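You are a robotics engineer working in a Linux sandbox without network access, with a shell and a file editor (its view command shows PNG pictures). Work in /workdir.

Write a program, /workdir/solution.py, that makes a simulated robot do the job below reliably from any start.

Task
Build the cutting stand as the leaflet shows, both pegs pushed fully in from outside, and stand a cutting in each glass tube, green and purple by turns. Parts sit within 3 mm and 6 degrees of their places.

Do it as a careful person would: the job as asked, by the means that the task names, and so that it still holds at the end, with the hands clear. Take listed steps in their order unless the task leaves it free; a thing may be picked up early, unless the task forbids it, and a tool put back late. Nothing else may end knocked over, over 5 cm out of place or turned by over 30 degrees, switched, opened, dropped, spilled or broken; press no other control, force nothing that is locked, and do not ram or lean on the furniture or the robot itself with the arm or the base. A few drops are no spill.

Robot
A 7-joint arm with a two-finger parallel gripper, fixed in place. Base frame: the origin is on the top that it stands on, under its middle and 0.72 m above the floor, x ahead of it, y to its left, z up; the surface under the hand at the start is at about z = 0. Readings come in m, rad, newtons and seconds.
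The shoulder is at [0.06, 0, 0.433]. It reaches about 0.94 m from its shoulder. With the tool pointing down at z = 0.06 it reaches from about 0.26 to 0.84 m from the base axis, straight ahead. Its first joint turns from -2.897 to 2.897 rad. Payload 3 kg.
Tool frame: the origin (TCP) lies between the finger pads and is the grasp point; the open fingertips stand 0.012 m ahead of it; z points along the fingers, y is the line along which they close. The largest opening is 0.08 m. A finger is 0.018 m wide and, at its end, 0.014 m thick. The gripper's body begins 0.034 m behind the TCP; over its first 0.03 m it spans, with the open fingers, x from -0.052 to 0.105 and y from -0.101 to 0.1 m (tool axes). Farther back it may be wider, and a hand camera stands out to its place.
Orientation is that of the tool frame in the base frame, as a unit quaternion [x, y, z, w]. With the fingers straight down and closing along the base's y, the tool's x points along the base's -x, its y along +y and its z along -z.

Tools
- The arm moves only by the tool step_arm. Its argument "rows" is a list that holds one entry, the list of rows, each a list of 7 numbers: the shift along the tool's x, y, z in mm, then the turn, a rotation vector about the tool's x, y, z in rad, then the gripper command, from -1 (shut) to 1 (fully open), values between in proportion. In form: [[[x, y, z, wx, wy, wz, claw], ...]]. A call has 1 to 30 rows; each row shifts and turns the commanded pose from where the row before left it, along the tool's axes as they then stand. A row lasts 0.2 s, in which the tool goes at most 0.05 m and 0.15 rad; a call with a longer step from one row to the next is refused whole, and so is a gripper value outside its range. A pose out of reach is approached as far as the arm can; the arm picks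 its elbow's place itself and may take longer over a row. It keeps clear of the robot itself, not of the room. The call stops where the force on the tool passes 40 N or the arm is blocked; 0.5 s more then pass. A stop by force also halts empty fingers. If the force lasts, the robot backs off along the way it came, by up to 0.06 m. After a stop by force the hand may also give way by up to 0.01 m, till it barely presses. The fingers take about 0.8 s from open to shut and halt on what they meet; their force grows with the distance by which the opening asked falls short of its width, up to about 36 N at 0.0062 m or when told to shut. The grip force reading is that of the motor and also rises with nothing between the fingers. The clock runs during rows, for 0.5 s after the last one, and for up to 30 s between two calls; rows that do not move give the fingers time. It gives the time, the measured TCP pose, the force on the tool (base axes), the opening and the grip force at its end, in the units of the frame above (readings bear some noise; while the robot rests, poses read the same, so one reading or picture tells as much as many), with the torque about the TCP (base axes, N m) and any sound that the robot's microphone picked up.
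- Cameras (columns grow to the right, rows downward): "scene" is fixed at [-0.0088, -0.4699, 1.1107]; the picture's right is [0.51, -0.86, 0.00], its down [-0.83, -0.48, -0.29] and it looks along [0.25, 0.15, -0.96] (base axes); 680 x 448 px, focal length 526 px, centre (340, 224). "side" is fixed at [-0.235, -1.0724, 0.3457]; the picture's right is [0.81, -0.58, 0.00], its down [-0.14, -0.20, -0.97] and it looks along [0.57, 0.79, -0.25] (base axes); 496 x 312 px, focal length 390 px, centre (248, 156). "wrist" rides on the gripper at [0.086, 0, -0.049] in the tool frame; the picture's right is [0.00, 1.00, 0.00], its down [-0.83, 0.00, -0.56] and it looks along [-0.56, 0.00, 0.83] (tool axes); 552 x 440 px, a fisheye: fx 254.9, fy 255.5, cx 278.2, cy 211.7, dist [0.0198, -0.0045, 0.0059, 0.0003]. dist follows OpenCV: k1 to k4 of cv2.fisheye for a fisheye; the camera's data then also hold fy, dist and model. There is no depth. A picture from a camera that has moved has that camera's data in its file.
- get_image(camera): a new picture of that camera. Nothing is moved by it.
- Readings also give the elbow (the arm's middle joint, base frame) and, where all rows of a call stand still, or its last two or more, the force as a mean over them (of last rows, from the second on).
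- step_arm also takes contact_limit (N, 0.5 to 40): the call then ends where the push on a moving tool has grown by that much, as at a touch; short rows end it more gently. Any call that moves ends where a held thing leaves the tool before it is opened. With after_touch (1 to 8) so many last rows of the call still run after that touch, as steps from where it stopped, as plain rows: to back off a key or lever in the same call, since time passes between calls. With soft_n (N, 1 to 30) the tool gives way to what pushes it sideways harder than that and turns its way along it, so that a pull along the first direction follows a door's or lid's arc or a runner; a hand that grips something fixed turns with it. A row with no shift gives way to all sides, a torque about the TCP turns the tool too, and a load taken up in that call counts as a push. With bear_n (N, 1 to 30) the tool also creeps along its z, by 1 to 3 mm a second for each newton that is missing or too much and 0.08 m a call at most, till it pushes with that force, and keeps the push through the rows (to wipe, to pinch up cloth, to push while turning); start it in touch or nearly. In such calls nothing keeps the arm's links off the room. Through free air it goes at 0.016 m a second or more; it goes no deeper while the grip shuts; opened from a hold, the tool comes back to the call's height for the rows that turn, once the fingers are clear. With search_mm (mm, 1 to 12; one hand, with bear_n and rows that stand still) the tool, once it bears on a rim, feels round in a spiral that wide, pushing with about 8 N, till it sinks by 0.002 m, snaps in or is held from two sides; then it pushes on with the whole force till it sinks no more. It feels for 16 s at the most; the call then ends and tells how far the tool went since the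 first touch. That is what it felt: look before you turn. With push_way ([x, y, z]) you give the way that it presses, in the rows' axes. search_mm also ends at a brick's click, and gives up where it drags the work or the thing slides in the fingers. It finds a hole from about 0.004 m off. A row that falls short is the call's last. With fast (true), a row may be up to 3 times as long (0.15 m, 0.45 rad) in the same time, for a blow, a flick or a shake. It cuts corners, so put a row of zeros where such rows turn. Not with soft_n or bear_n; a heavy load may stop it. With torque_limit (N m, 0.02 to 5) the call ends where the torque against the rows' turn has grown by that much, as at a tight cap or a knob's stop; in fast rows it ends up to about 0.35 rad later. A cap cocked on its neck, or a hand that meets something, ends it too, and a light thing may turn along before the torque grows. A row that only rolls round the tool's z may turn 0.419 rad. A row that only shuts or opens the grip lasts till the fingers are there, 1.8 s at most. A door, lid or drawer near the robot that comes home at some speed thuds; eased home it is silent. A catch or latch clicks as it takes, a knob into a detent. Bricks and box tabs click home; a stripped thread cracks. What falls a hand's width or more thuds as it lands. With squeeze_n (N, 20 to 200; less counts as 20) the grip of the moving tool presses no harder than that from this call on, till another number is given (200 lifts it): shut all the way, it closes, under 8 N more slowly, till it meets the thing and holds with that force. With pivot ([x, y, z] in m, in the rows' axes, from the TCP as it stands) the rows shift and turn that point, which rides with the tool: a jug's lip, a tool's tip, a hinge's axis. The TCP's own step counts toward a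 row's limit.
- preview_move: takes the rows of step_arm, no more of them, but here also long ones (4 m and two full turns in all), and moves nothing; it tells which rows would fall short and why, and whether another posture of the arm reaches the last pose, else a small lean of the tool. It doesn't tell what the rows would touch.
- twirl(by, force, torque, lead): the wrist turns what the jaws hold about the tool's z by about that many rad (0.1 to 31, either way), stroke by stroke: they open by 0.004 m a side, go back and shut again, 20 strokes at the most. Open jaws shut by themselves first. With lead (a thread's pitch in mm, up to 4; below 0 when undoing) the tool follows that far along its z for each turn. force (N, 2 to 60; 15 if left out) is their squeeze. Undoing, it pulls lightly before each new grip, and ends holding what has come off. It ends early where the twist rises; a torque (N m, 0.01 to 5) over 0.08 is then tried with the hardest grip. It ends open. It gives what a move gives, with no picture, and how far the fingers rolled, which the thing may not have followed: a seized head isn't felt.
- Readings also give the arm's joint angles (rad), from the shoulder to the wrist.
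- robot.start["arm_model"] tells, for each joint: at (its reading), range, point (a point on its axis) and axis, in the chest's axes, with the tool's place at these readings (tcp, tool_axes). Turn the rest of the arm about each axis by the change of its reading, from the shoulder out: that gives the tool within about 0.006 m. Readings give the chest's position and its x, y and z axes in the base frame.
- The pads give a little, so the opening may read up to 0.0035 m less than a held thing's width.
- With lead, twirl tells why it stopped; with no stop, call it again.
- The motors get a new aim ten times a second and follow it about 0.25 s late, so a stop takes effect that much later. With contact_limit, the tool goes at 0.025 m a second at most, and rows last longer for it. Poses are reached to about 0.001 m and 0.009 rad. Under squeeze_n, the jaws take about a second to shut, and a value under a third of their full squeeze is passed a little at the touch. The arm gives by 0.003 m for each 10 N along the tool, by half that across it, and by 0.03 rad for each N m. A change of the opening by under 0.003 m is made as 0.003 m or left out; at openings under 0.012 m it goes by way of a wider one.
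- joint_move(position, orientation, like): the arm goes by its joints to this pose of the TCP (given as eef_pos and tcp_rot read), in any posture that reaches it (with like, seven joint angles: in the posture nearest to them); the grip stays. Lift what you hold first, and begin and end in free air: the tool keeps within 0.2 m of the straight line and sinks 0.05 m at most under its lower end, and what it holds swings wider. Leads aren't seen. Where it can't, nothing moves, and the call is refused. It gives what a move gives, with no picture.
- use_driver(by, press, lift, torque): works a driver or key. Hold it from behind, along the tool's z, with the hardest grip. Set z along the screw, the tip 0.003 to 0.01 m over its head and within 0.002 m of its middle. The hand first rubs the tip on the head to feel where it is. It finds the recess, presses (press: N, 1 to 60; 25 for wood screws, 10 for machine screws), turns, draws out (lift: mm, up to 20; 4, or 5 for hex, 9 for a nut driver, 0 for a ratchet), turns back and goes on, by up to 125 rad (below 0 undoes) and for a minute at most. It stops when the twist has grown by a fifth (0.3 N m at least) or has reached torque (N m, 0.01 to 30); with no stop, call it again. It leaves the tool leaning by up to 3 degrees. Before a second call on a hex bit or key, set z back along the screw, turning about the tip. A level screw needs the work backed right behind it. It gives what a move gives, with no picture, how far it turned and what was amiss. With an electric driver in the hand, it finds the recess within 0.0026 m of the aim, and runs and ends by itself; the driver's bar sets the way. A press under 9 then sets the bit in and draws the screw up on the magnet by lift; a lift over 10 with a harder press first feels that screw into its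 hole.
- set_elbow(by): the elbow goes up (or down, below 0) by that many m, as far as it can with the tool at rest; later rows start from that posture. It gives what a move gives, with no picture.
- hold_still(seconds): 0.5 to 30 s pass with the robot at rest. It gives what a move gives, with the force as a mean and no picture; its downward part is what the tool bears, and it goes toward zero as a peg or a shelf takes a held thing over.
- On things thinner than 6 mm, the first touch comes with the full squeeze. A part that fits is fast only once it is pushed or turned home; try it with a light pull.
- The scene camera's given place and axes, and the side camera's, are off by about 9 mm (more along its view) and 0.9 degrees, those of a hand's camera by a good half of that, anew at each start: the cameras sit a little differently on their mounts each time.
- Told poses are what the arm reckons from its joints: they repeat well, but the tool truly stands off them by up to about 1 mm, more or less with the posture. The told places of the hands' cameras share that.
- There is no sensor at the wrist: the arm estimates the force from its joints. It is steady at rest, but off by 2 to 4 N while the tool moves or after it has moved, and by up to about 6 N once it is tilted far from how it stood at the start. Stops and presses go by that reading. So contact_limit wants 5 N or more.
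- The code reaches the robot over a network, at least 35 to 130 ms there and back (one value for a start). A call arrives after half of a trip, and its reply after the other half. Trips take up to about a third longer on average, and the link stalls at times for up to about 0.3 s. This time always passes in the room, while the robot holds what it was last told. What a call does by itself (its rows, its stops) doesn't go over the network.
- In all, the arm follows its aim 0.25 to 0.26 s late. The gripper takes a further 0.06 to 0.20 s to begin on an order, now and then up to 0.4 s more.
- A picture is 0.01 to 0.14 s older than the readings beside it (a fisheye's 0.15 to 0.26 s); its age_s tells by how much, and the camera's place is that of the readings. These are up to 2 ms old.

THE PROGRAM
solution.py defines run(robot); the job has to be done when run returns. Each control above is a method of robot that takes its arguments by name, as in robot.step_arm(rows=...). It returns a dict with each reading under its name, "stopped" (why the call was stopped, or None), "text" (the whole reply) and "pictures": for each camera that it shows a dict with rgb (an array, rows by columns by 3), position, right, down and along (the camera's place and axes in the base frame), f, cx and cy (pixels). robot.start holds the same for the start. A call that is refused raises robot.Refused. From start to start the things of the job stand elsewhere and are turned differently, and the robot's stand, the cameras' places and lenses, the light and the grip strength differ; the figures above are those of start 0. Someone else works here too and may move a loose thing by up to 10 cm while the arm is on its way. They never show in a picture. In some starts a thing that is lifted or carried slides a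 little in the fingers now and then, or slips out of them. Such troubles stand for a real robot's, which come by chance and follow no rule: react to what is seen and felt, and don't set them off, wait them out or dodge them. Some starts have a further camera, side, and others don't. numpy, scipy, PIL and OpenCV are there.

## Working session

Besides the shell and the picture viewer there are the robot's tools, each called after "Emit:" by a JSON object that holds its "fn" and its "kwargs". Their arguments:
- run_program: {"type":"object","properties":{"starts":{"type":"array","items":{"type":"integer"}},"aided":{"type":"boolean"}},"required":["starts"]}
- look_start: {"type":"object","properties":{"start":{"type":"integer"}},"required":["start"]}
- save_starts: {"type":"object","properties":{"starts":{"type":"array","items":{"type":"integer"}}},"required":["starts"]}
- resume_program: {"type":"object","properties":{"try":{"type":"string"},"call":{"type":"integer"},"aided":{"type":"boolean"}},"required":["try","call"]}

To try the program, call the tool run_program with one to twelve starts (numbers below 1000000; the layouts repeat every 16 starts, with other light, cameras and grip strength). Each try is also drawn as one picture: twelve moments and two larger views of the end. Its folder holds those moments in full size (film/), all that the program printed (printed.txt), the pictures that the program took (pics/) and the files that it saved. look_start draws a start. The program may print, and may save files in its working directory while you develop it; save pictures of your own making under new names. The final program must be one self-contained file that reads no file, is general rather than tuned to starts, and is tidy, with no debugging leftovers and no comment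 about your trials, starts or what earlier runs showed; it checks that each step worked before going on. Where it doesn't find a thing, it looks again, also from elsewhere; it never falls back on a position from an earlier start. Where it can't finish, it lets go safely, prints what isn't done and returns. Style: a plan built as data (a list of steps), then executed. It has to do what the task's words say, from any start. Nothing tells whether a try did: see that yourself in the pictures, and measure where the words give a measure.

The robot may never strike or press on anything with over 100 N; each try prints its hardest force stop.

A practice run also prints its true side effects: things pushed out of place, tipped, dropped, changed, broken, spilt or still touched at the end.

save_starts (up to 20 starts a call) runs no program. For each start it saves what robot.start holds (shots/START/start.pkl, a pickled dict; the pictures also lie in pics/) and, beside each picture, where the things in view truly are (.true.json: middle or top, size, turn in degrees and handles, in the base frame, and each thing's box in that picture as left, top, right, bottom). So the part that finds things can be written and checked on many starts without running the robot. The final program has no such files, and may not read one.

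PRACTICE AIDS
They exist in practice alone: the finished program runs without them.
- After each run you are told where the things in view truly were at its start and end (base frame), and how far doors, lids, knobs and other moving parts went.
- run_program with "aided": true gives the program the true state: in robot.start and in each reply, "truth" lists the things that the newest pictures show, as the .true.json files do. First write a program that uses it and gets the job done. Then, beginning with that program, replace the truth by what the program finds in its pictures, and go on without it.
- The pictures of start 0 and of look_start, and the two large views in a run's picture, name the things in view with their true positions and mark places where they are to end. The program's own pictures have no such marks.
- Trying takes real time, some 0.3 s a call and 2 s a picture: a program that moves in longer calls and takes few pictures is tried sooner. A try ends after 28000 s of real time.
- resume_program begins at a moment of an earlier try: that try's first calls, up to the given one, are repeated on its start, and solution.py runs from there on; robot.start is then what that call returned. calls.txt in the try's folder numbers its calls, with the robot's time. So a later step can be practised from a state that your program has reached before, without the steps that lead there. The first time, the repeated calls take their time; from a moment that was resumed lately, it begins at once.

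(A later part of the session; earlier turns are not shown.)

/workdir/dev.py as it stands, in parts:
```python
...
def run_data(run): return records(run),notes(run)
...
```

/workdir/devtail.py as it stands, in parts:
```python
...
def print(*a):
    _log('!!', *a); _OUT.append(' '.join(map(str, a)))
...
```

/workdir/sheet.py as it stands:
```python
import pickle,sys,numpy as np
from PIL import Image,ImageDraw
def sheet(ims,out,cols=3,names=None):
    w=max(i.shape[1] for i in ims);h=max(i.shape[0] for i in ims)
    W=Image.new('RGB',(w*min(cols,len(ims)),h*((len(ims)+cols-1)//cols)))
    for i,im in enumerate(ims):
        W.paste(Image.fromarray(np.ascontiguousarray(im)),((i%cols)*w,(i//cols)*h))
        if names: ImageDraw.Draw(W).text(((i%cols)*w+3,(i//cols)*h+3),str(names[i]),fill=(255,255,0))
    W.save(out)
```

```bash
cd /workdir && cat src/80_job.py src/90_run.py; cat hov.py; cat t114.py; cat ov.py
```

```text
# ---------------------------------------------------------------- building the stand

# A mouth that a part's tips have to get into, in mm: how far before the part's place it lies, how far before it the
# part is lined up, how far past it the part is then sent, how far past it a tip must get to count as in, and the play
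# in the two directions across the way. Where the play is least, the tries are set off along a spiral with this stride.
# With feel, a tip that bears on the rim feels round for the mouth. A part that sticks at an optional gate is left there.
Gate = collections.namedtuple("Gate", "mouth hover plunge passed play stride tries feel optional", defaults=[False] * 2)
PECKS = [0.6 * np.sqrt(k) * heading(2.4 * k)[:2] for k in [0, *range(20)]]
PEG_TILT = spot(24, 0, 0) @ pose(turn=3 * DEG * EY) @ spot(-24, 0, 0)       # head up, as the end leans under the push
PRESSES = [(1.4, 6), (1.8, 8), (2.2, 10)]   # mm: a peg that stands out farther than this is pushed this far past its place
GLASS = Shape().solid([-93, -13, 0], [93, 13, TUBE_LENGTH - 3])     # the row of tubes, behind which a stem fades


def posed(goal, tips, shifts, lead):
    """The goal, turned and shifted so that its tips are off by these shifts; the leading tip exactly so."""
    points = carry(goal, tips)
    span = points[-1] - points[0]
    turn = np.cross(span, shifts[-1] - shifts[0]) / max(span @ span, 1e-9)
    return pose(points[lead] + shifts[lead], turn) @ pose(-points[lead]) @ goal


def seat_of(step, kind, base):
    """The poses in which a part fills a step's place, and the way there, in the base frame."""
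    if kind == "peg":
        turns = pose(turn=np.outer(np.arange(4) * np.pi / 2, EX))
    else:
        turns = turned(np.arange(0, 360, 15 if kind == "tube" else 180) * DEG)

    def rigid(grip):
        return base @ step.place @ turns, np.zeros(len(turns))

    def dropped(grip):
        """A cutting is let go with the fingers over the tube's rim, and best with its wide leaves across the stand."""
        low = grip.T[2, 3] / MM - fingertip(np.arccos(-grip.T[2, 2]) / DEG)
        ups, yaws = (a.ravel() for a in np.meshgrid(max(TUBE_LENGTH + 2 - low, 0) + np.array([0, 25]),
                                                    np.arange(24) * 15 * DEG - np.arctan2(-grip.T[0, 1], grip.T[1, 1])))
        return base @ step.place @ pose(np.outer(ups * MM, EZ), np.outer(yaws, EZ)), ups / 40 + 1.5 * np.sin(yaws) ** 2

    return Seat(dropped if kind == "cutting" else rigid, list(np.array(step.way) * MM @ base[:3, :3].T))


@functools.lru_cache(None)
def pushes():
    """Poses of the shut hand, in a peg's axes, in which a fingertip lies against its head."""
    found = []
    for yaw, tilt, roll in itertools.product(range(0, 360, 90), range(-15, 61, 15), steps(45, 15)):
        T = pose(turn=-tilt * DEG * EY) @ frame((0, 0, 0), -EZ, heading(yaw * DEG))
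        corners = carry(T, FINGERTIPS)
        T = moved(T, np.array([-16 + 10 * min(tilt * DEG, 0), 0, -3.5 * (tilt <= 0)]) * MM - corners[np.argmax(corners[:, 0])] * [1, 0, 1])
        found.append(Grip(pose(turn=roll * DEG * EX) @ T, 0.0, 0.0, 0.0))
    return found


class Builder(Handler):
    """The actions that the plan is made of."""

    def __init__(self, bench):
        super().__init__(bench)
        self.fumbles = 0        # how often the part in the hand has failed to go in
        self.pressed = set()    # the pegs that have been pressed home

    def survey(self, step):
        self.bench.survey()
        self.missed += [part for part in self.bench.parts if part not in self.bench.bodies]

    def make_room(self, step):
        """Slides the base or the tray a little if it stands too near to something for the hand to work there."""
        self.tidy_up()
        body = getattr(self.bench, step.part)
        for _ in range(2):
            slide = Planner(self.bench, body).elbow_room(self.origin(body), step.place)
            if slide:
                self.drag(body, slide)
                self.tidy_up()

    def put_back(self, step):
        """Slides the board back if it has been moved far."""
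        board = self.bench.board
        for _ in range(4):
            self.tidy_up()
            if board not in self.bench.bodies and not self.bench.search(board):
                raise Trouble("the board is nowhere to be seen")
            slide = Planner(self.bench, board).way_back(self.origin(board))
            if slide is None:
                return
            self.drag(board, slide)
        raise Trouble("the board doesn't go back")

    def occupant(self, step):
        """The part that has been put at a step's place, if any."""
        return next((part for part, home in self.homes.items()
                     if part.name == step.part and np.linalg.norm((home - step.place)[:3, 3]) < 0.015), None)

    def misses(self, goal):
        """How far the held part's tips are from where they'd be at a goal, in the base's axes."""
        tips = np.array(TIPS[self.part.kind]) * MM
        return carry(inv(self.stand) @ self.part.at(), tips) - carry(goal, tips)

    def tool_for(self, goal):
        """The tool's pose that has the held part at a goal in the base's axes."""
        return self.base.T @ goal @ inv(self.part.T)

    def line_up_at(self, goal, lead, axis, tolerances):
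        """Brings the held part to a goal in free air, till the picture shows its leading tip there."""
        tip, axes = np.array(TIPS[self.part.kind][lead]) * MM, self.base.T[:3, :3]
        for _ in range(3):
            self.arm.land(self.tool_for(goal), carry(self.part.T, tip), axes @ axis, tolerances @ axes.T)
            self.measure()
            note("  before", self.misses(goal).ravel() / MM)  # dev
            if np.linalg.norm(tolerances @ self.misses(goal)[lead]) < 1.6:
                break

    def advance(self, T):
        """Glides to a pose, or till a touch. A cutting, among leaves that give, goes on for as long as it gets farther."""
        while True:
            left = gap(self.arm.T, T)[0]
            if self.glide([T], 7):
                return True
            if self.part.kind != "cutting" or gap(self.arm.T, T)[0] > left - 0.002:
                return False

    def feed(self, goal, axis, gate, aside):
        """Gets the held part's tips through a gate, one after the other. aside keeps where each of them went in."""
        tips = np.array(TIPS[self.part.kind]) * MM
        across = np.array([v for v in np.eye(3) if abs(v @ axis) < 0.5])
        tolerances = across / (0.55 * MM * np.array(gate.play))[:, None]
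        strides = np.equal(gate.play, min(gate.play)) * gate.stride * MM
        stroke, centres = (gate.hover + gate.plunge) * MM, aside.copy()
        pecks = [iter(PECKS[:gate.tries]) for _ in tips]
        while (waiting := self.misses(goal) @ axis > (gate.mouth - gate.passed) * MM).any():
            lead = np.argmin(np.linalg.norm(carry(self.part.T, tips), axis=1) + ~waiting)
            peck = next(pecks[lead], None)
            if peck is None and gate.optional:
                return
            if peck is None:
                raise Trouble(f"the {self.part.name} doesn't go in")
            aside[lead] = centres[lead] + strides * peck @ across
            heights = (gate.mouth + gate.hover) * MM + stroke * np.where(waiting, np.arange(len(tips)) != lead, -1)
            before = posed(goal, tips, aside + np.outer(heights, axis), lead)
            note("  gate", gate.mouth, "tip", lead, aside[lead] / MM)  # dev
            self.line_up_at(before, lead, axis, tolerances)
            self.part.kind == "cutting" and [self.arm.look(camera) for camera in self.arm.first if camera != "wrist"]  # dev
            inward = -self.base.T[:3, :3] @ axis
            if not self.advance(moved(self.arm.aim, stroke * inward)) and gate.feel:
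                self.arm.feel(inward)
            self.measure()
            note("  inside", self.misses(moved(goal, gate.mouth * MM * axis)).ravel() / MM)  # dev

    def send_home(self, goal, axis, gates):
        """Feeds the held part through the gates, and on to its goal as far as it goes without force."""
        tips = np.array(TIPS[self.part.kind]) * MM
        aside = np.zeros_like(tips)
        if self.part.kind == "tube":
            self.line_up_at(moved(goal, (CUP_DEPTH + TOP_SEAT + RAIL_THICK + 5) * MM * EZ), 0, axis, np.array([EX, EY]) / (0.6 * MM))
            self.sink((self.base.T @ goal)[2, 3])
            return
        for _ in range(4):
            for gate in gates:
                self.feed(goal, axis, gate, aside)
            if self.part.kind == "peg" or (self.misses(goal) @ axis).max() < 1.5 * MM:
                return
            if self.part.kind == "cutting":
                self.advance(moved(self.arm.aim, -(self.misses(goal)[0] @ axis) * EZ))
                if self.arm.T[2, 3] < (BASE_TOP + TUBE_LENGTH + 50) * MM:       # from here it slides the rest of the way
                    return
                break
            self.arm.aim = blend(self.arm.aim, self.arm.T, 0.4)
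            self.glide([self.tool_for(posed(goal, tips, aside, 0))], 7)
            self.measure()
            note("  home", self.misses(goal).ravel() / MM)  # dev
        if (self.misses(goal) @ axis).max() > 0.006:
            raise Trouble(f"the {self.part.name} doesn't go all the way down")

    def install(self, step):
        """Puts a part in its place, unless one sits there already."""
        self.tidy_up()
        if self.base not in self.bench.bodies and not self.bench.search(self.base):
            raise Trouble("the stand is nowhere to be seen")
        if self.occupant(step):
            self.inspect(self.occupant(step), step)
            return
        kind = next(part.kind for part in self.bench.parts if part.name == step.part)
        seat = seat_of(step, kind, self.base.T)
        if self.part and self.fumbles > (self.part.kind in ("end", "rail")):
            self.park(seat if self.part.name == step.part else None)
        self.fumbles *= self.part is not None
        put = self.bring(step.part, seat)
        part, goal, way = self.part, inv(self.base.T) @ put.goal, np.array(step.way) * MM
        self.bench.go(put.q)
        self.find_stand()
        self.fumbles += 1
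        if kind == "peg" and gap(inv(part.T), self.grip.T)[1] > 6 * DEG:
            raise Trouble("the peg has turned in the fingers")
        self.way_out = [self.tool_for(moved(goal, shift)) for shift in way[::-1]]
        self.glide(self.way_out[::-1], 10)
        axis = unit(way[-1])
        raised = (goal - step.place)[:3, 3] @ axis / MM
        tilt = step.place @ PEG_TILT @ inv(step.place) if kind == "peg" else np.eye(4)
        self.send_home(tilt @ goal, axis, [gate._replace(mouth=gate.mouth - raised) for gate in step.gates])
        self.release(put.retreat, self.base)
        self.homes[part] = moved(goal, -raised * MM * axis)
        self.pressed.discard(part)
        self.leave()
        self.inspect(part, step)

    def sight(self, part, axis):
        """Measures a part on the stand, which may stand out along an axis."""
        home, bench, views = self.homes[part], self.bench, []
        for _ in range(4):
            if views or part.kind in ("peg", "cutting"):
                bench.go(bench.vantage(bench.outline(part), 0.2, views, steep=0.3, stem=self.base.T[:3, 0]))
            self.find_stand()
            views.append(self.view)
            if part.kind == "cutting":
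                part.T = home
                part.T = home @ leanings()[likeness(part, leanings(), views[-2:]).argmax()]
                match = fit_cutting(part, views[-2:], bench.bodies + [Body("glass", GLASS, self.base.T)], spread(1, [0.7, 0.7, 8]))
            else:
                part.T, outs = home, inv(home) @ pose(np.outer(np.arange(45 if part.kind == "tube" else 25) * MM, axis)) @ home
                match, _ = track(part, home, PLAY[part.kind], outs, views[-1:], bench.bodies, doubt=0.1 * (part.kind != "peg"))
            note("  sight", part.name, match, show(inv(home) @ part.T))  # dev
            if match.count >= 10 and (match.share > 0.7 and len(views) > 1 if part.kind == "cutting" else match.share > 0.55):
                return
        raise self.lose(part, "doesn't show on the stand")

    def inspect(self, part, step):
        """Makes sure that a part sits in its place; a peg is pressed home."""
        axis, tips = unit(step.way[-1]), np.array(TIPS[part.kind]) * MM

        def measured():
            self.sight(part, axis)
            return carry(part.T, tips) - carry(self.homes[part], tips)

        off = measured()
        if part.kind == "peg":
            for allowed, beyond in PRESSES:
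                if (off[0] @ axis > allowed * MM or part not in self.pressed) and self.press(part, step, beyond * MM):
                    off = measured()
            if off[0] @ axis > 2.4 * MM:
                raise Trouble("the peg doesn't go fully in")
        elif part.kind != "cutting" and np.linalg.norm(off, axis=1).max() > 2.2 * MM:
            del self.homes[part]
            raise Trouble(f"the {part.name} doesn't sit right")

    def press(self, peg, step, beyond):
        """Pushes a peg in with a fingertip, if there is room. A head that hangs before the rail's end is lifted on the way."""
        axis = unit(step.way[-1])
        out = (peg.T - step.place)[:3, 3] @ axis
        start = [(out + 0.01) * axis + height * EZ for height in (0.035, 0)]
        seat = Seat(lambda grip: ([self.base.T @ step.place], [0.0]), list(start @ self.base.T[:3, :3].T))
        push, put = Planner(self.bench, peg).best_put(pushes(), seat)
        if put is None:
            return False
        self.come(put.q, 0.0)
        self.find_stand()
        up = (out > 0.011) * 0.003 * EZ
        shifts = start + [(out - 0.003) * axis, (out - 0.004) * axis + up, up - beyond * axis]
        tools = [self.base.T @ moved(step.place, shift) @ push.T for shift in shifts]
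        self.way_out = tools[1::-1]
        self.glide(tools, 10)
        self.pressed.add(peg)
        self.leave()
        return True


# ---------------------------------------------------------------- the plan

# A step: what it's called, its action, the part, the part's place in the base's axes, the way there as shifts in mm,
# and the gates on that way.
Step = collections.namedtuple("Step", "text action part place way gates", defaults=[None] * 4)


def slot(mouth, play):
    """The gate of a rail's slot."""
    return Gate(mouth, 3.5, 5.5, 3.6, play, min(play), 20)


LOCK_RAIL = [Step("peg fully in its end", Builder.install, "peg", spot(side * 123.9, 0, PEG_HEIGHT, 90 + 90 * side),
                  [(side * 34, 0, 35), (side * 34, 0, 0)],
                  [Gate(24, 4, 12, 3.5, (0.9, 0.9), 1.5, 7), Gate(14, 3, 16, 4, (0.9, 0.9), 0.9, 5, optional=True)])
             for side in (-1, 1)]
STAND_CUTTINGS = [Step(f"{colour} cutting in tube {tube + 1}", Builder.install, f"{colour} cutting",
                       spot(-HOLES[tube], 0, 4 - CUP_DEPTH), [(0, 0, 135)], [Gate(TUBE_LENGTH - 4, 12, 20, 10, (4, 4), 5, 6)])
                  for tube, colour in enumerate(("green", "purple", "green", "purple", "green"))]

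# The stages in their order; within a stage, a step that fails is tried again after the others.
PLAN = [
    [Step("survey of the table", Builder.survey)],
    [Step("room round the base", Builder.make_room, "base", [(-170, 0), (0, 0), (170, 0)])],
    [Step("end in the base", Builder.install, "end", spot(x, 0, 0), [(0, 0, 50)],
          [Gate(TENON, 3.5, 6, 4.5, (0.9, 0.9), 1.5, 5, feel=True)]) for x in (END_AT, -END_AT)],
    [Step("room round the tray", Builder.make_room, "tray", [(-112, -92), (-67, -92), (-40, 0), (40, 0), (-40, 87), (40, 87)])],
    [Step("lower rail on the ends", Builder.install, "lower rail", spot(0, 0, LOW_SEAT + 5), [(0, 0, 105)],
          [slot(END_TOP - LOW_SEAT, (0.55, 3)), slot(TOP_SEAT - LOW_SEAT, (2, 0.45))])],
    [Step("top rail on the ends", Builder.install, "top rail", spot(0, 0, TOP_SEAT + 5), [(0, 0, 63)],
          [slot(END_TOP - TOP_SEAT, (0.55, 1.5))])],
    LOCK_RAIL,
    [Step(f"tube {tube + 1} in the stand", Builder.install, "tube", spot(-x, 0, -CUP_DEPTH), [(0, 0, 135)], [])
     for tube, x in enumerate(HOLES)],
    STAND_CUTTINGS,
    [Step("board back in its place", Builder.put_back)],
    LOCK_RAIL + STAND_CUTTINGS,
]
TRIES = 5


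def work_through(stage, builder):
    """Carries out the steps of a stage; gives those that failed for good."""
    queue, failed = collections.deque((step, 1) for step in stage), []
    while queue:
        step, tries = queue.popleft()
        checkpoint(builder, step)  # dev
        try:
            step.action(builder, step)
        except builder.arm.mishaps as trouble:
            isinstance(trouble, Trouble) or print(_tb.format_exc())  # dev
            print(f"{step.text}: {trouble}")
            if tries < TRIES:
                queue.append((step, tries + 1))
            else:
                failed.append(step)
    return failed


def run(robot):
    builder = Builder(Bench(Arm(robot)))
    for index, stage in enumerate(PLAN):
        failed = work_through(stage, builder)
        if failed:
            builder.let_go()
            undone = failed + [step for later in PLAN[index + 1:-1] for step in later]
            print("Not done: " + "; ".join(step.text for step in undone))
            break
    else:
        print("The stand is built, with a cutting in each tube.")
from dev import *
H=sum((pickle.load(open(f,'rb')) for f in sorted(glob.glob('v/hover*.pkl'))),[])
def case(k):
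    h=H[k]; st=h['st']; views=[]
    for i,d in enumerate(h['views']):
        v=View.__new__(View); v.__dict__.update(d); v.mount=Mount(); v.mount.T=d['mount']; v.rgb=v.rgb.astype(np.float32)
        v.hand=Body('hand',hand_shape(0.004,camera=v.dist is None)); views.append(v)
    hand=Body('hand',None,views[0].tool); B=[]; part=None
    for (name,kind,col,W,T,par),known in zip(st['bodies'],st['known']):
        if name not in SHAPES or not known: continue
        b=Body(name,SHAPES[name](),W,kind=kind,colour=col); b.par=par
        if par=='hand': b.parent=hand; b.T=T; part=b
        B.append(b)
    for b in B:
        if b.par and b.par!='hand': b.ride(([x for x in B if x.name==b.par] or [None])[0])
    return h,views,B,part
def crop(v,pts,half,zoom,marks):
    c=v.project(pts).mean(0); M=np.array([[zoom,0,-zoom*c[0]+half*zoom],[0,zoom,-zoom*c[1]+half*zoom]],np.float32)
    im=cv2.warpAffine(v.rgb.clip(0,255).astype(np.uint8),M,(int(2*half*zoom),)*2,flags=cv2.INTER_CUBIC)
    for u in (v.project(marks)-c+half)*zoom: cv2.circle(im,tuple(int(x*16) for x in u),20,(255,0,0),-1,cv2.LINE_AA,4)
    return im
if __name__=='__main__':
    for k,h in enumerate(H):
        if h['stop'] or h['bad']: print(k,h['run'],h['n'],h['stop'],h['bad'],show(h['st']['grip'][0]).round())
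    ims=[]
    for k in map(int,sys.argv[1:]):
        h,V,B,part=case(k); P=carry(part.at(),np.outer([0,30,60,90,130],EZ)*MM)
        row=[crop(V[0],P[:3],200,1,P)]+[crop(v,P[:3],50,4,P) for v in V[1:1+h['ext']]]
        row+=[np.zeros((4,4,3),np.uint8)]*(3-len(row))+[crop(V[-1],carry(part.at(V[-1].tool),np.outer([0,30,60],EZ)*MM),200,1,P[:0])]
        ims+=row
    if ims: save(tile(ims,4),'p')
"""collect hover states of cuttings: wrist view + external views + state"""
from dev import *
import re
out=[]
for f in sorted(glob.glob(sys.argv[1]+'*/log.txt')):
    run=f.split('/')[1]; L,N=run_data(run); txt=open(f).read()
    for n,t,st in N:
        if t.strip()!='before' or not any(p=='hand' and k=='cutting' for _,k,_,_,_,p in st['bodies']): continue
        if n+1>=len(L) or L[n+1][0]!='get_image': continue
        ext=[m for m in (n+1,n+2) if L[m][0]=='get_image']
        after=txt[txt.index(f'[{n}]   before'):].split('=== step')[0]
        m=[x[0] for x in N if x[0]>n and x[1].strip()=='inside'][:1]
        views=[view_at(run,k,st['mounts']) for k in [n]+ext+m]
        for v in views: v.rgb=v.rgb.astype(np.uint8); v.hand=None
        out.append(dict(run=run,n=n,st=st,views=[v.__dict__|{'mount':v.mount.T} for v in views],ext=len(ext),stop='STOP' in after.split('inside')[0],bad=re.findall(r'!! .*: (.*)',after),width=L[n-1][2].get('width')))
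pickle.dump(out,open('v/hover'+sys.argv[1][-3:]+'.pkl','wb')); print(len(out))
from dev import *
run=sys.argv[1]; ims=[]; zoom=2; crop=None; cols=2; raw=False
for a in sys.argv[2:]:
    if a[0]=='z': zoom=int(a[1:]); continue
    if a[0]=='c': crop=list(map(int,a[1:].split(','))); continue
    if a[0]=='k': cols=int(a[1:]); continue
    if a=='raw': raw=not raw; continue
    if a[0]=='@': run=a[1:]; continue
    v,B=state_at(run,int(a))
    sh=[b for b in B if b.kind in('base','end','rail','peg','tube','cutting','board','tray')]
    im=np.ascontiguousarray(draw(v,[] if raw else sh,[b for b in B if b not in sh],zoom,gain=min(2.5,110/np.median(v.rgb)),crop=crop))
    cv2.putText(im,a,(8,25),0,.8,(255,255,0),2); ims.append(im)
save(tile(ims,cols),'ov')
```

```bash
cd /workdir && cat dev.py t24.py; cat devtail.py; cat lg.sh; ls runs | tail -30
```

```text
import glob,pickle,sys,json,time
_src=''.join(open(f).read() for f in sorted(glob.glob('/workdir/src/*.py')))
exec(compile(_src,'solution_dev','exec'))
from sheet import sheet
from PIL import Image
np.set_printoptions(precision=3,suppress=True,linewidth=170)
def draw(view,bodies,others=(),zoom=2,gain=1.0,flip=True,crop=None):
    im=cv2.resize(np.clip(view.rgb*gain,0,255).astype(np.uint8),None,fx=zoom,fy=zoom,interpolation=cv2.INTER_CUBIC)
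    for b in bodies:
        P=view.edges(b,list(bodies)+list(others))
        held=b.chain()[-1].name=='hand'
        if getattr(b,'colour',None) is not None:
            P=np.array([[0,0,z] for z in range(0,158,6)]+[[0,y,132] for y in (-34,-22,-10,10,22,34)])*MM
            P=np.repeat(carry(b.at(view.tool),P)[:,None],5,1)
        if not len(P): continue
        uv=(view.project(P)+.5)*zoom-.5
        for u in uv[:,2]:
            if np.abs(u).max()<1e4: cv2.circle(im,tuple(int(x*16) for x in u),12 if zoom>1 else 6,(255,0,0) if held or getattr(b,'colour',None) else (0,255,0),-1,cv2.LINE_AA,4)
    if crop is not None: im=im[crop[1]*zoom:crop[3]*zoom,crop[0]*zoom:crop[2]*zoom]
    return im[::-1,::-1] if flip and view.dist is not None else im
def toolof(o):
    T=pose(o['eef_pos']); T[:3,:3]=Rotation.from_quat(o['tcp_rot']).as_matrix(); return T
def P(x,y,z,yaw): return pose([x,y,z],[0,0,yaw*DEG])
def show(T): return np.concatenate([T[:3,3]*1000,Rotation.from_matrix(T[:3,:3]).as_euler('xyz',degrees=True)]).round(2)
def orth(view,T,xr,yr,res,grid=10,gain=1.0):
    """plane z=0 of pose T; ranges in mm; y up"""
    from PIL import ImageDraw
    xs=np.arange(xr[0],xr[1],res);ys=np.arange(yr[1],yr[0],-res)
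    X,Y=np.meshgrid(xs,ys)
    uv=view.project(carry(T,np.stack([X,Y,0*X],-1)*MM)).astype(np.float32)
    im=np.clip(cv2.remap(view.rgb,uv[...,0],uv[...,1],cv2.INTER_CUBIC)*gain,0,255).astype(np.uint8)
    if grid:
        I=Image.fromarray(im);D=ImageDraw.Draw(I,'RGBA')
        for x in np.arange(np.ceil(xr[0]/grid)*grid,xr[1],grid):
            c=(x-xr[0])/res; D.line([(c,0),(c,len(ys))],fill=(0,255,255,45)); D.text((c+1,0),f'{x:.0f}',fill=(255,255,0))
        for y in np.arange(np.ceil(yr[0]/grid)*grid,yr[1],grid):
            c=(yr[1]-y)/res; D.line([(0,c),(len(xs),c)],fill=(0,255,255,45)); D.text((0,c),f'{y:.0f}',fill=(255,255,0))
        im=np.array(I)
    return im
def true_bodies(s):
    from util import truth
    t=truth(s); g=lambda n:[x for x in t if x['name']==n]
    out={}
    b=g('cutting stand base')[0]; out['base']=Body('base',base_shape(),P(*b['centre'][:2],.022,b['yaw']))
    lo=np.array(g('lower rail')[0]['centre']); 
    if g('top rail'): y=unit((np.array(g('top rail')[0]['centre'])-lo)*[1,1,0])
    else: y=unit((lo-np.array(b['centre']))*[1,1,0])
    yw=g('lower rail')[0]['yaw']
    if heading((yw+90)*DEG)@y<0: yw+=180
    T=P(lo[0],lo[1],0,yw); out['tray']=Body('tray',tray_shape(),T)
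    out['low']=Body('low',rail_shape(40.6),T@pose([0,0,.02])); out['top']=Body('top',rail_shape(28.8),T@pose([0,.087,.02]))
    for k,x in enumerate((5,85)): out[f'end{k}']=Body('end',end_shape(),T@P(x*MM,-.09,.026,90))
    for k,x in enumerate((-112,-67)): out[f'peg{k}']=Body('peg',peg_shape(),T@P(x*MM,-.0926,.015,90))
    tb=np.array([x['centre'] for x in g('glass tube')]); c=tb.mean(0); x=unit(tb[-1]-tb[0])
    if x@(c-lo)<0: x=-x
    T=frame([c[0],c[1],0],EZ,x); out['board']=Body('board',board_shape(),T)
    for k in range(5):
        out[f'tube{k}']=Body('tube',tube_shape(),T@pose([(k-2)*.05,0,.008]))
    return out
def records(run):
    f=open(sorted(glob.glob(f'/workdir/runs/{run}*/rec.pkl'))[0],'rb'); out=[]
    while True:
        try: out.append(pickle.load(f))
        except Exception: return out
class EndOfReplay(BaseException): pass
class Replay:
    class Refused(Exception): pass
    def __init__(s,run,stop=None):
        s.L=records(run); s.start=s.L[0][2]; s.n=0; s.stop=stop
    def __getattr__(s,name):
        def call(**kw):
            s.n+=1
            if s.n>=len(s.L) or (s.stop and s.n>s.stop): raise EndOfReplay()
            n,k,o=s.L[s.n]
            if n!=name: print('DIVERGED at',s.n,n,name); raise EndOfReplay()
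            if isinstance(o,str): raise s.Refused(o)
            return o
        return call
RUNS={0:'005_start0',7:'005_start7',**{s:f'006_start{s}' for s in (1,2,3,4,5,6,8)},**{s:f'007_start{s}' for s in range(9,16)}}
class PicArm(Arm):
    """plays back only the pictures of a run"""
    def __init__(s,run):
        s.L=records(run)
        class R: start=s.L[0][2]; Refused=Trouble
        Arm.__init__(s,R)
        s.pics={c:[o for n,k,o in s.L[1:] if n=='get_image' and k['camera']==c] for c in ('wrist','scene')}
        s.prev={id(o):p for (_,_,p),(n,k,o) in zip(s.L,s.L[1:])}
    def glide(s,*a,**k): return True
    def look(s,camera='wrist'):
        o=s.pics[camera].pop(0); r=o
        while 'eef_pos' not in r: r=s.prev[id(r)]
        s._note(r); v=s._view(camera,o['pictures'][camera]); s.hand.T=v.tool; return v
class PicBench(Bench):
    def look_at(s,*a,**k): return s.arm.look()
def surveyed(s):
    """bench with saved survey result and the survey's views"""
    b=PicBench(PicArm(RUNS[s])); a=b.arm
    T,M=pickle.load(open(f'/workdir/v/survey{s}.pkl','rb'))
    for n in T: getattr(b,n).T=T[n]
    for k in M: a.mounts[k].T=M[k]
    for x in (b.board,b.tray,b.base): b.bodies+=b.group(x)
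    b.bodies+=[b.leaflet,b.counter]; b.counter.ride(None)
    views=[a.look() for _ in range(len(a.pics['wrist']))]
    a.look('scene'); views.append(a.look('scene'))
    return b,views
def tile(ims,cols):
    h=max(i.shape[0] for i in ims); w=max(i.shape[1] for i in ims)
    out=np.zeros((h*-(-len(ims)//cols),w*cols,3),np.uint8)
    for k,i in enumerate(ims): out[k//cols*h:k//cols*h+i.shape[0],k%cols*w:k%cols*w+i.shape[1]]=i
    return out
def save(im,name): Image.fromarray(np.ascontiguousarray(im)).save(f'/workdir/v/{name}.png')
def note(*a): pass
SHAPES={'table':table_shape,'mounting':mounting_shape,'board':board_shape,'tray':tray_shape,'base':base_shape,'leaflet':leaflet_shape,'counter':counter_shape,
 'lower rail':lambda:rail_shape(40.6),'top rail':lambda:rail_shape(28.8),'end':end_shape,'peg':peg_shape,'tube':tube_shape,'green cutting':cutting_shape,'purple cutting':cutting_shape}
def notes(run):
    f=open(sorted(glob.glob(f'/workdir/runs/{run}*/notes.pkl'))[0],'rb'); out=[]
    while True:
        try: out.append(pickle.load(f))
        except Exception: return out
@functools.lru_cache(2)
def run_data(run): return records(run),notes(run)
def view_at(run,n,mounts):
    L,_=run_data(run)
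    while L[n][0]!='get_image': n-=1
    m=n
    while isinstance(L[m][2],str) or 'eef_pos' not in L[m][2]: m-=1
    cam=L[n][1]['camera']; mt=Mount(); mt.T=mounts.get(cam,np.eye(4))
    return View(L[n][2]['pictures'][cam],mt,toolof(L[m][2]),round(L[m][2]['width'],3))
def state_at(run,n,first=True):
    """view of the picture at or before call n, and the bodies as noted first at or after n"""
    L,N=run_data(run); c=[x for x in N if x[0]>=n]; st=c[0][2] if first else [x for x in c if x[0]==c[0][0]][-1][2]
    v=view_at(run,n,st['mounts']); hand=Body('hand',None,v.tool); B=[]
    for name,kind,col,W,T,par in st['bodies']:
        if name not in SHAPES: continue
        b=Body(name,SHAPES[name](),W,kind=kind,colour=col); b.par=par
        if par=='hand': b.parent=hand; b.T=T
        B.append(b)
    for b in B:
        if b.par and b.par!='hand': b.ride(([x for x in B if x.name==b.par] or [None])[0])
    return v,B
from dev import *
def bench_at(run,n):
    L,N=run_data(run); st=[x for x in N if x[0]<=n][-1][2]
    m=n
    while isinstance(L[m][2],str) or 'eef_pos' not in L[m][2]: m-=1
    class R: start=dict(L[m][2]); Refused=Trouble
    R.start['pictures']=L[0][2]['pictures']
    arm=Arm(R); arm.first={c:View(p,arm.mounts[c],toolof(L[0][2]),.08) for c,p in L[0][2]['pictures'].items()}
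    bench=Bench(arm); w=Builder(bench)
    for k,T in st['mounts'].items(): arm.mounts[k].T=T
    pool=[bench.board,bench.tray,bench.base,bench.leaflet,bench.counter]+bench.parts+bench.bodies
    by={'hand':arm.hand,'board':bench.board,'tray':bench.tray,'base':bench.base,None:None}
    every=[]; bench.bodies=[]
    for (name,kind,col,W,T,par),known in zip(st['bodies'],st['known']):
        c=[b for b in pool if b.name==name]
        if c: b=c[0]; pool.remove(b)
        else: b=Body(name,cutting_shape(),kind=kind,colour=col); bench.parts.append(b)
        b.T,b.parent=T,by[par]; every.append(b)
        if known: bench.bodies.append(b)
        if par=='hand': w.part=b
    arm.opening=st['opening']; w.anchor=st['anchor']; w.way_out=st['way_out']
    if st['grip']: w.grip=Grip(*st['grip'])
    for k,T in st['homes']: w.homes[every[k]]=T
    return w
if __name__=='__main__':
    w=bench_at('013_start4',574); b=w.bench; L,_=run_data('013_start4')
    for n in range(568,575): print(n,show(toolof(L[n][2])),np.array(L[n][2]['joint angles']),L[n][2]['stopped'])
    q=np.array(L[569][2]['joint angles']); room=b.room(); loads=b.loads()
    print(show(forward(q)[0]), room.arm_gap(q[None],loads), room.load_gap(forward(q[None])[0],loads))
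    step=PLAN[5][3]; put=w.plan_put(seat_of(step,'tube',b.base.T)); print(put.q, show(forward(put.q)[0]))
    print(room.arm_gap(put.q[None],loads), room.load_gap(forward(put.q[None])[0],loads))
    print(list(itertools.islice(room.routes(q,put.q,loads),2)))


# dev recorder
import pickle as _pickle, time as _time, traceback as _tb
np.set_printoptions(precision=2, suppress=True, linewidth=200)
_S = {'n': 0, 'bench': None, 't': 0}
import builtins as _bi, warnings as _w; _w.simplefilter("ignore", UserWarning)
def _log(*a):
    with open('log.txt', 'a') as f: _bi.print(*a, file=f)
_OUT = []
def print(*a):
    _log('!!', *a); _OUT.append(' '.join(map(str, a)))
def show(T): return np.concatenate([T[:3, 3] * 1000, Rotation.from_matrix(T[:3, :3]).as_euler('xyz', degrees=True)]).round(2)
def _state(bench):
    every = list(dict.fromkeys(bench.bodies + bench.parts)); w = _S.get('worker')
    return dict(known=[b in bench.bodies for b in every], homes=[(every.index(b), T) for b, T in w.homes.items()], opening=bench.arm.opening,
                grip=None if w.grip is None else tuple(w.grip), anchor=w.anchor, way_out=w.way_out, step=_S.get('step'), aim=bench.arm.aim,
                bodies=[(b.name, b.kind, b.colour, b.at().copy(), b.T.copy(), b.parent.name if b.parent else None) for b in every],
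                mounts={k: m.T.copy() for k, m in bench.arm.mounts.items()}, tool=bench.arm.T.copy())
def note(*a):
    _log(f'[{_S["n"]}]', *a)
    if _S['bench'] is not None:
        with open('notes.pkl', 'ab') as f: _pickle.dump((_S['n'], str(a[0]), _state(_S['bench'])), f)
_CAP = 14
def checkpoint(worker, step):
    if len(_OUT) > _CAP: raise RuntimeError('cap')
    _S['bench'] = worker.bench; _S['worker'] = worker; _S['step'] = [(i, j) for i, st in enumerate(PLAN) for j, x in enumerate(st) if x is step][0]
    note('=== step', step[0], 't', _S['t'], 'cpu', round(_time.process_time()), 'MB', __import__('resource').getrusage(0).ru_maxrss // 1000)
class _Rec:
    def __init__(s, r):
        s.r, s.start, s.Refused, s.f = r, r.start, r.Refused, open('rec.pkl', 'wb')
        _pickle.dump(('start', {}, dict(r.start)), s.f)
    def __getattr__(s, name):
        def call(**kw):
            _S['n'] += 1
            try:
                out = getattr(s.r, name)(**kw)
            except s.Refused as e:
                _pickle.dump((name, kw, str(e)), s.f); s.f.flush(); _log(f'  [{_S["n"]}] REFUSED {name}: {e}'); raise
            _pickle.dump((name, kw, dict(out)), s.f); s.f.flush()
            _S['t'] = out.get('time_s', _S['t'])
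            if name != 'get_image' and out.get('stopped'): _log(f'  [{_S["n"]}] STOP {out["stopped"].replace("stopped in ", "").replace(": the force on the tool changed by as much as was asked; the commanded pose now lies on the row" + chr(39) + "s line, as far along as the tool got", " touch")} F={out.get("force")}')
            if name != 'get_image' and 'sound' in out.get('text', ''): _log(f'  [{_S["n"]}]', [l for l in out['text'].split('\n') if 'sound' in l])
            return out
        return call
_run = run
def run(robot):
    t = _time.time()
    try:
        _run(_Rec(robot))
    except Exception:
        print(_tb.format_exc())
    _bi.print(len(_OUT), 'messages; last:', ' | '.join(x[-400:] if 'Traceback' in x else x[:90] for x in _OUT[-2:]), 'real', round(_time.time() - t))
#!/bin/bash
grep -v -E "land |stand [01]" /workdir/runs/$1/log.txt | sed 's/np.float64//g; s/  */ /g; s/array//g; s/\([0-9]\.[0-9][0-9]\)[0-9]*/\1/g' | cut -c1-170
071_start30027
072_start30027
073_start30027
073_start30028
073_start30034
073_start30035
073_start30036
073_start30037
073_start30038
073_start30039
073_start30040
073_start30041
073_start30042
073_start30043
074_start30038
075_start30038
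076_start30038
077_start30038
078_start20000
078_start30007
078_start30012
078_start30028
078_start30036
078_start30038
078_start30039
078_start30044
078_start30045
078_start30046
078_start30047
078_start30048
```

```bash
cd /workdir && ./lg.sh 078_start30028 | awk -F'[][]' '$2>=370 && $2<=440' | head -70; ./py hov.py
```

```text
[372] width 0.02 squeeze 25.5 off [-0.43 0.15 -0.15 0. -0.11 -0.1 ]
[378] held 0.89 40 [ 0.36 0.23 -0.19 0.1 0.14 0.2 ]
[381] held 0.95 41 [ 0.54 0.18 -0.25 0.08 0.09 0.2 ]
[381] before [-0.18 0.64 -0.35]
 [382] STOP row 9 touch F=[-0.2, -0.3, -0.1]
[382] short -0.94
[385] sight tube Match(share=0.75, count=22) [-0.22 0.06 -0.09 -0.14 -0.24 0. ]
[385] === step green cutting in tube 1 t 749.8 cpu 72
[385] take green cutting True ((5.0), ([ -1.33, 3.82, 100.87, -180. , 75. , 109.23]))
[392] recognise green cutting Match(share=(0.84), count=46) [ 1.01 -7.35 -5.49 -5.96 1.96 25.75]
[392] take green cutting True ((3.9), ([ 0.18, 4.05, 100.87, -180. , 75. , 87.42]))
[397] recognise green cutting Match(share=(0.86), count=46) [ 0.24 -0.9 -0.36 -0.57 -0.18 -0.58]
[400] width 0.00 squeeze 5.8 off [ 0.01 0.31 0.32 -0.13 -0.04 -0.16]
[406] held 0.88 42 [-7.26 0.25 -2.05 2.25 -0.56 0.7 ]
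[407] gate 82.45 tip 0 [0. 0. 0.]
[409] held 0.88 43 [-7.26 0.44 -2.05 5.39 -0.6 1.59]
[409] before [-0.25 -0.18 0.38]
 [412] STOP row 3 touch F=[-4.4, -1.9, 0.5]
 [413] STOP row 2 touch F=[-4.3, -1.4, -0.6]
 [414] STOP row 3 touch F=[-5.1, -0.7, 0.2]
 [415] STOP row 3 touch F=[-4.1, -0.7, 2.2]
[417] held 0.67 42 [-6.04 0.17 -1.76 0.42 -0.55 0.49]
[417] inside [ 1.24 -0.59 -19.98]
 [418] STOP row 4 touch F=[-3.8, 0.1, 0.9]
 [419] STOP row 2 touch F=[-4.0, -0.3, 1.3]
 [420] STOP row 2 touch F=[-3.9, -0.1, -0.8]
 [421] STOP row 2 touch F=[-4.3, -0.9, 0.1]
 [422] STOP row 2: the held thing left the tool; the commanded pose is now the measured one F=[-3.1, 0.8, 1.8]
[422] === step purple cutting in tube 2 t 808.9 cpu 74
[435] search green cutting True [155.72 534.3 1.01 54.93 80.38 20.89]
[435] take purple cutting True ((8.0), ([ -9.97, 3.73, 115.22, -180. , 60. , 159.49]))
10 078_start30012 394 True ["the green cutting doesn't go all the way down"] [  7.  -4. 104. 180.  60. -26.]
16 078_start30028 409 True ['the green cutting slipped out of the fingers'] [   0.    4.  101. -180.   75.   87.]
37 078_start30044 414 True ["the green cutting doesn't go all the way down"] [ -4.   3. 102. 180.  60. 142.]
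39 078_start30044 522 True ["the green cutting doesn't go all the way down"] [  -3.    9.  102. -180.   75.  107.]
40 078_start30044 529 True ["the green cutting doesn't go all the way down"] [  -3.    9.  102. -180.   75.  107.]
60 078_start30048 598 True ["the purple cutting doesn't show on the stand"] [  9.  -6.  93. 180.  60. -35.]
62 078_start30048 701 False ["the purple cutting doesn't go all the way down"] [   9.    2.  102. -180.   75.   14.]
63 078_start30048 760 True ["the purple cutting doesn't go all the way down"] [ 10.  -4. 108. 180.  45. -20.]
64 078_start30048 772 False ["the purple cutting doesn't go all the way down"] [ 10.  -4. 108. 180.  45. -20.]
```

```bash
cd /workdir && cat > t115.py <<'E'
from dev import *
L,N=run_data(sys.argv[1])
print([(n,L[n][1]['camera'][0]) for n in range(int(sys.argv[2]),int(sys.argv[3])) if L[n][0]=='get_image'])
E
./py t115.py 078_start30028 385 412; ./py ov.py 078_start30028 388 392 397 406 z2 k2
```

```text
[(385, 'w'), (389, 'w'), (392, 'w'), (397, 'w'), (406, 'w'), (409, 'w'), (410, 's'), (411, 's')]
```

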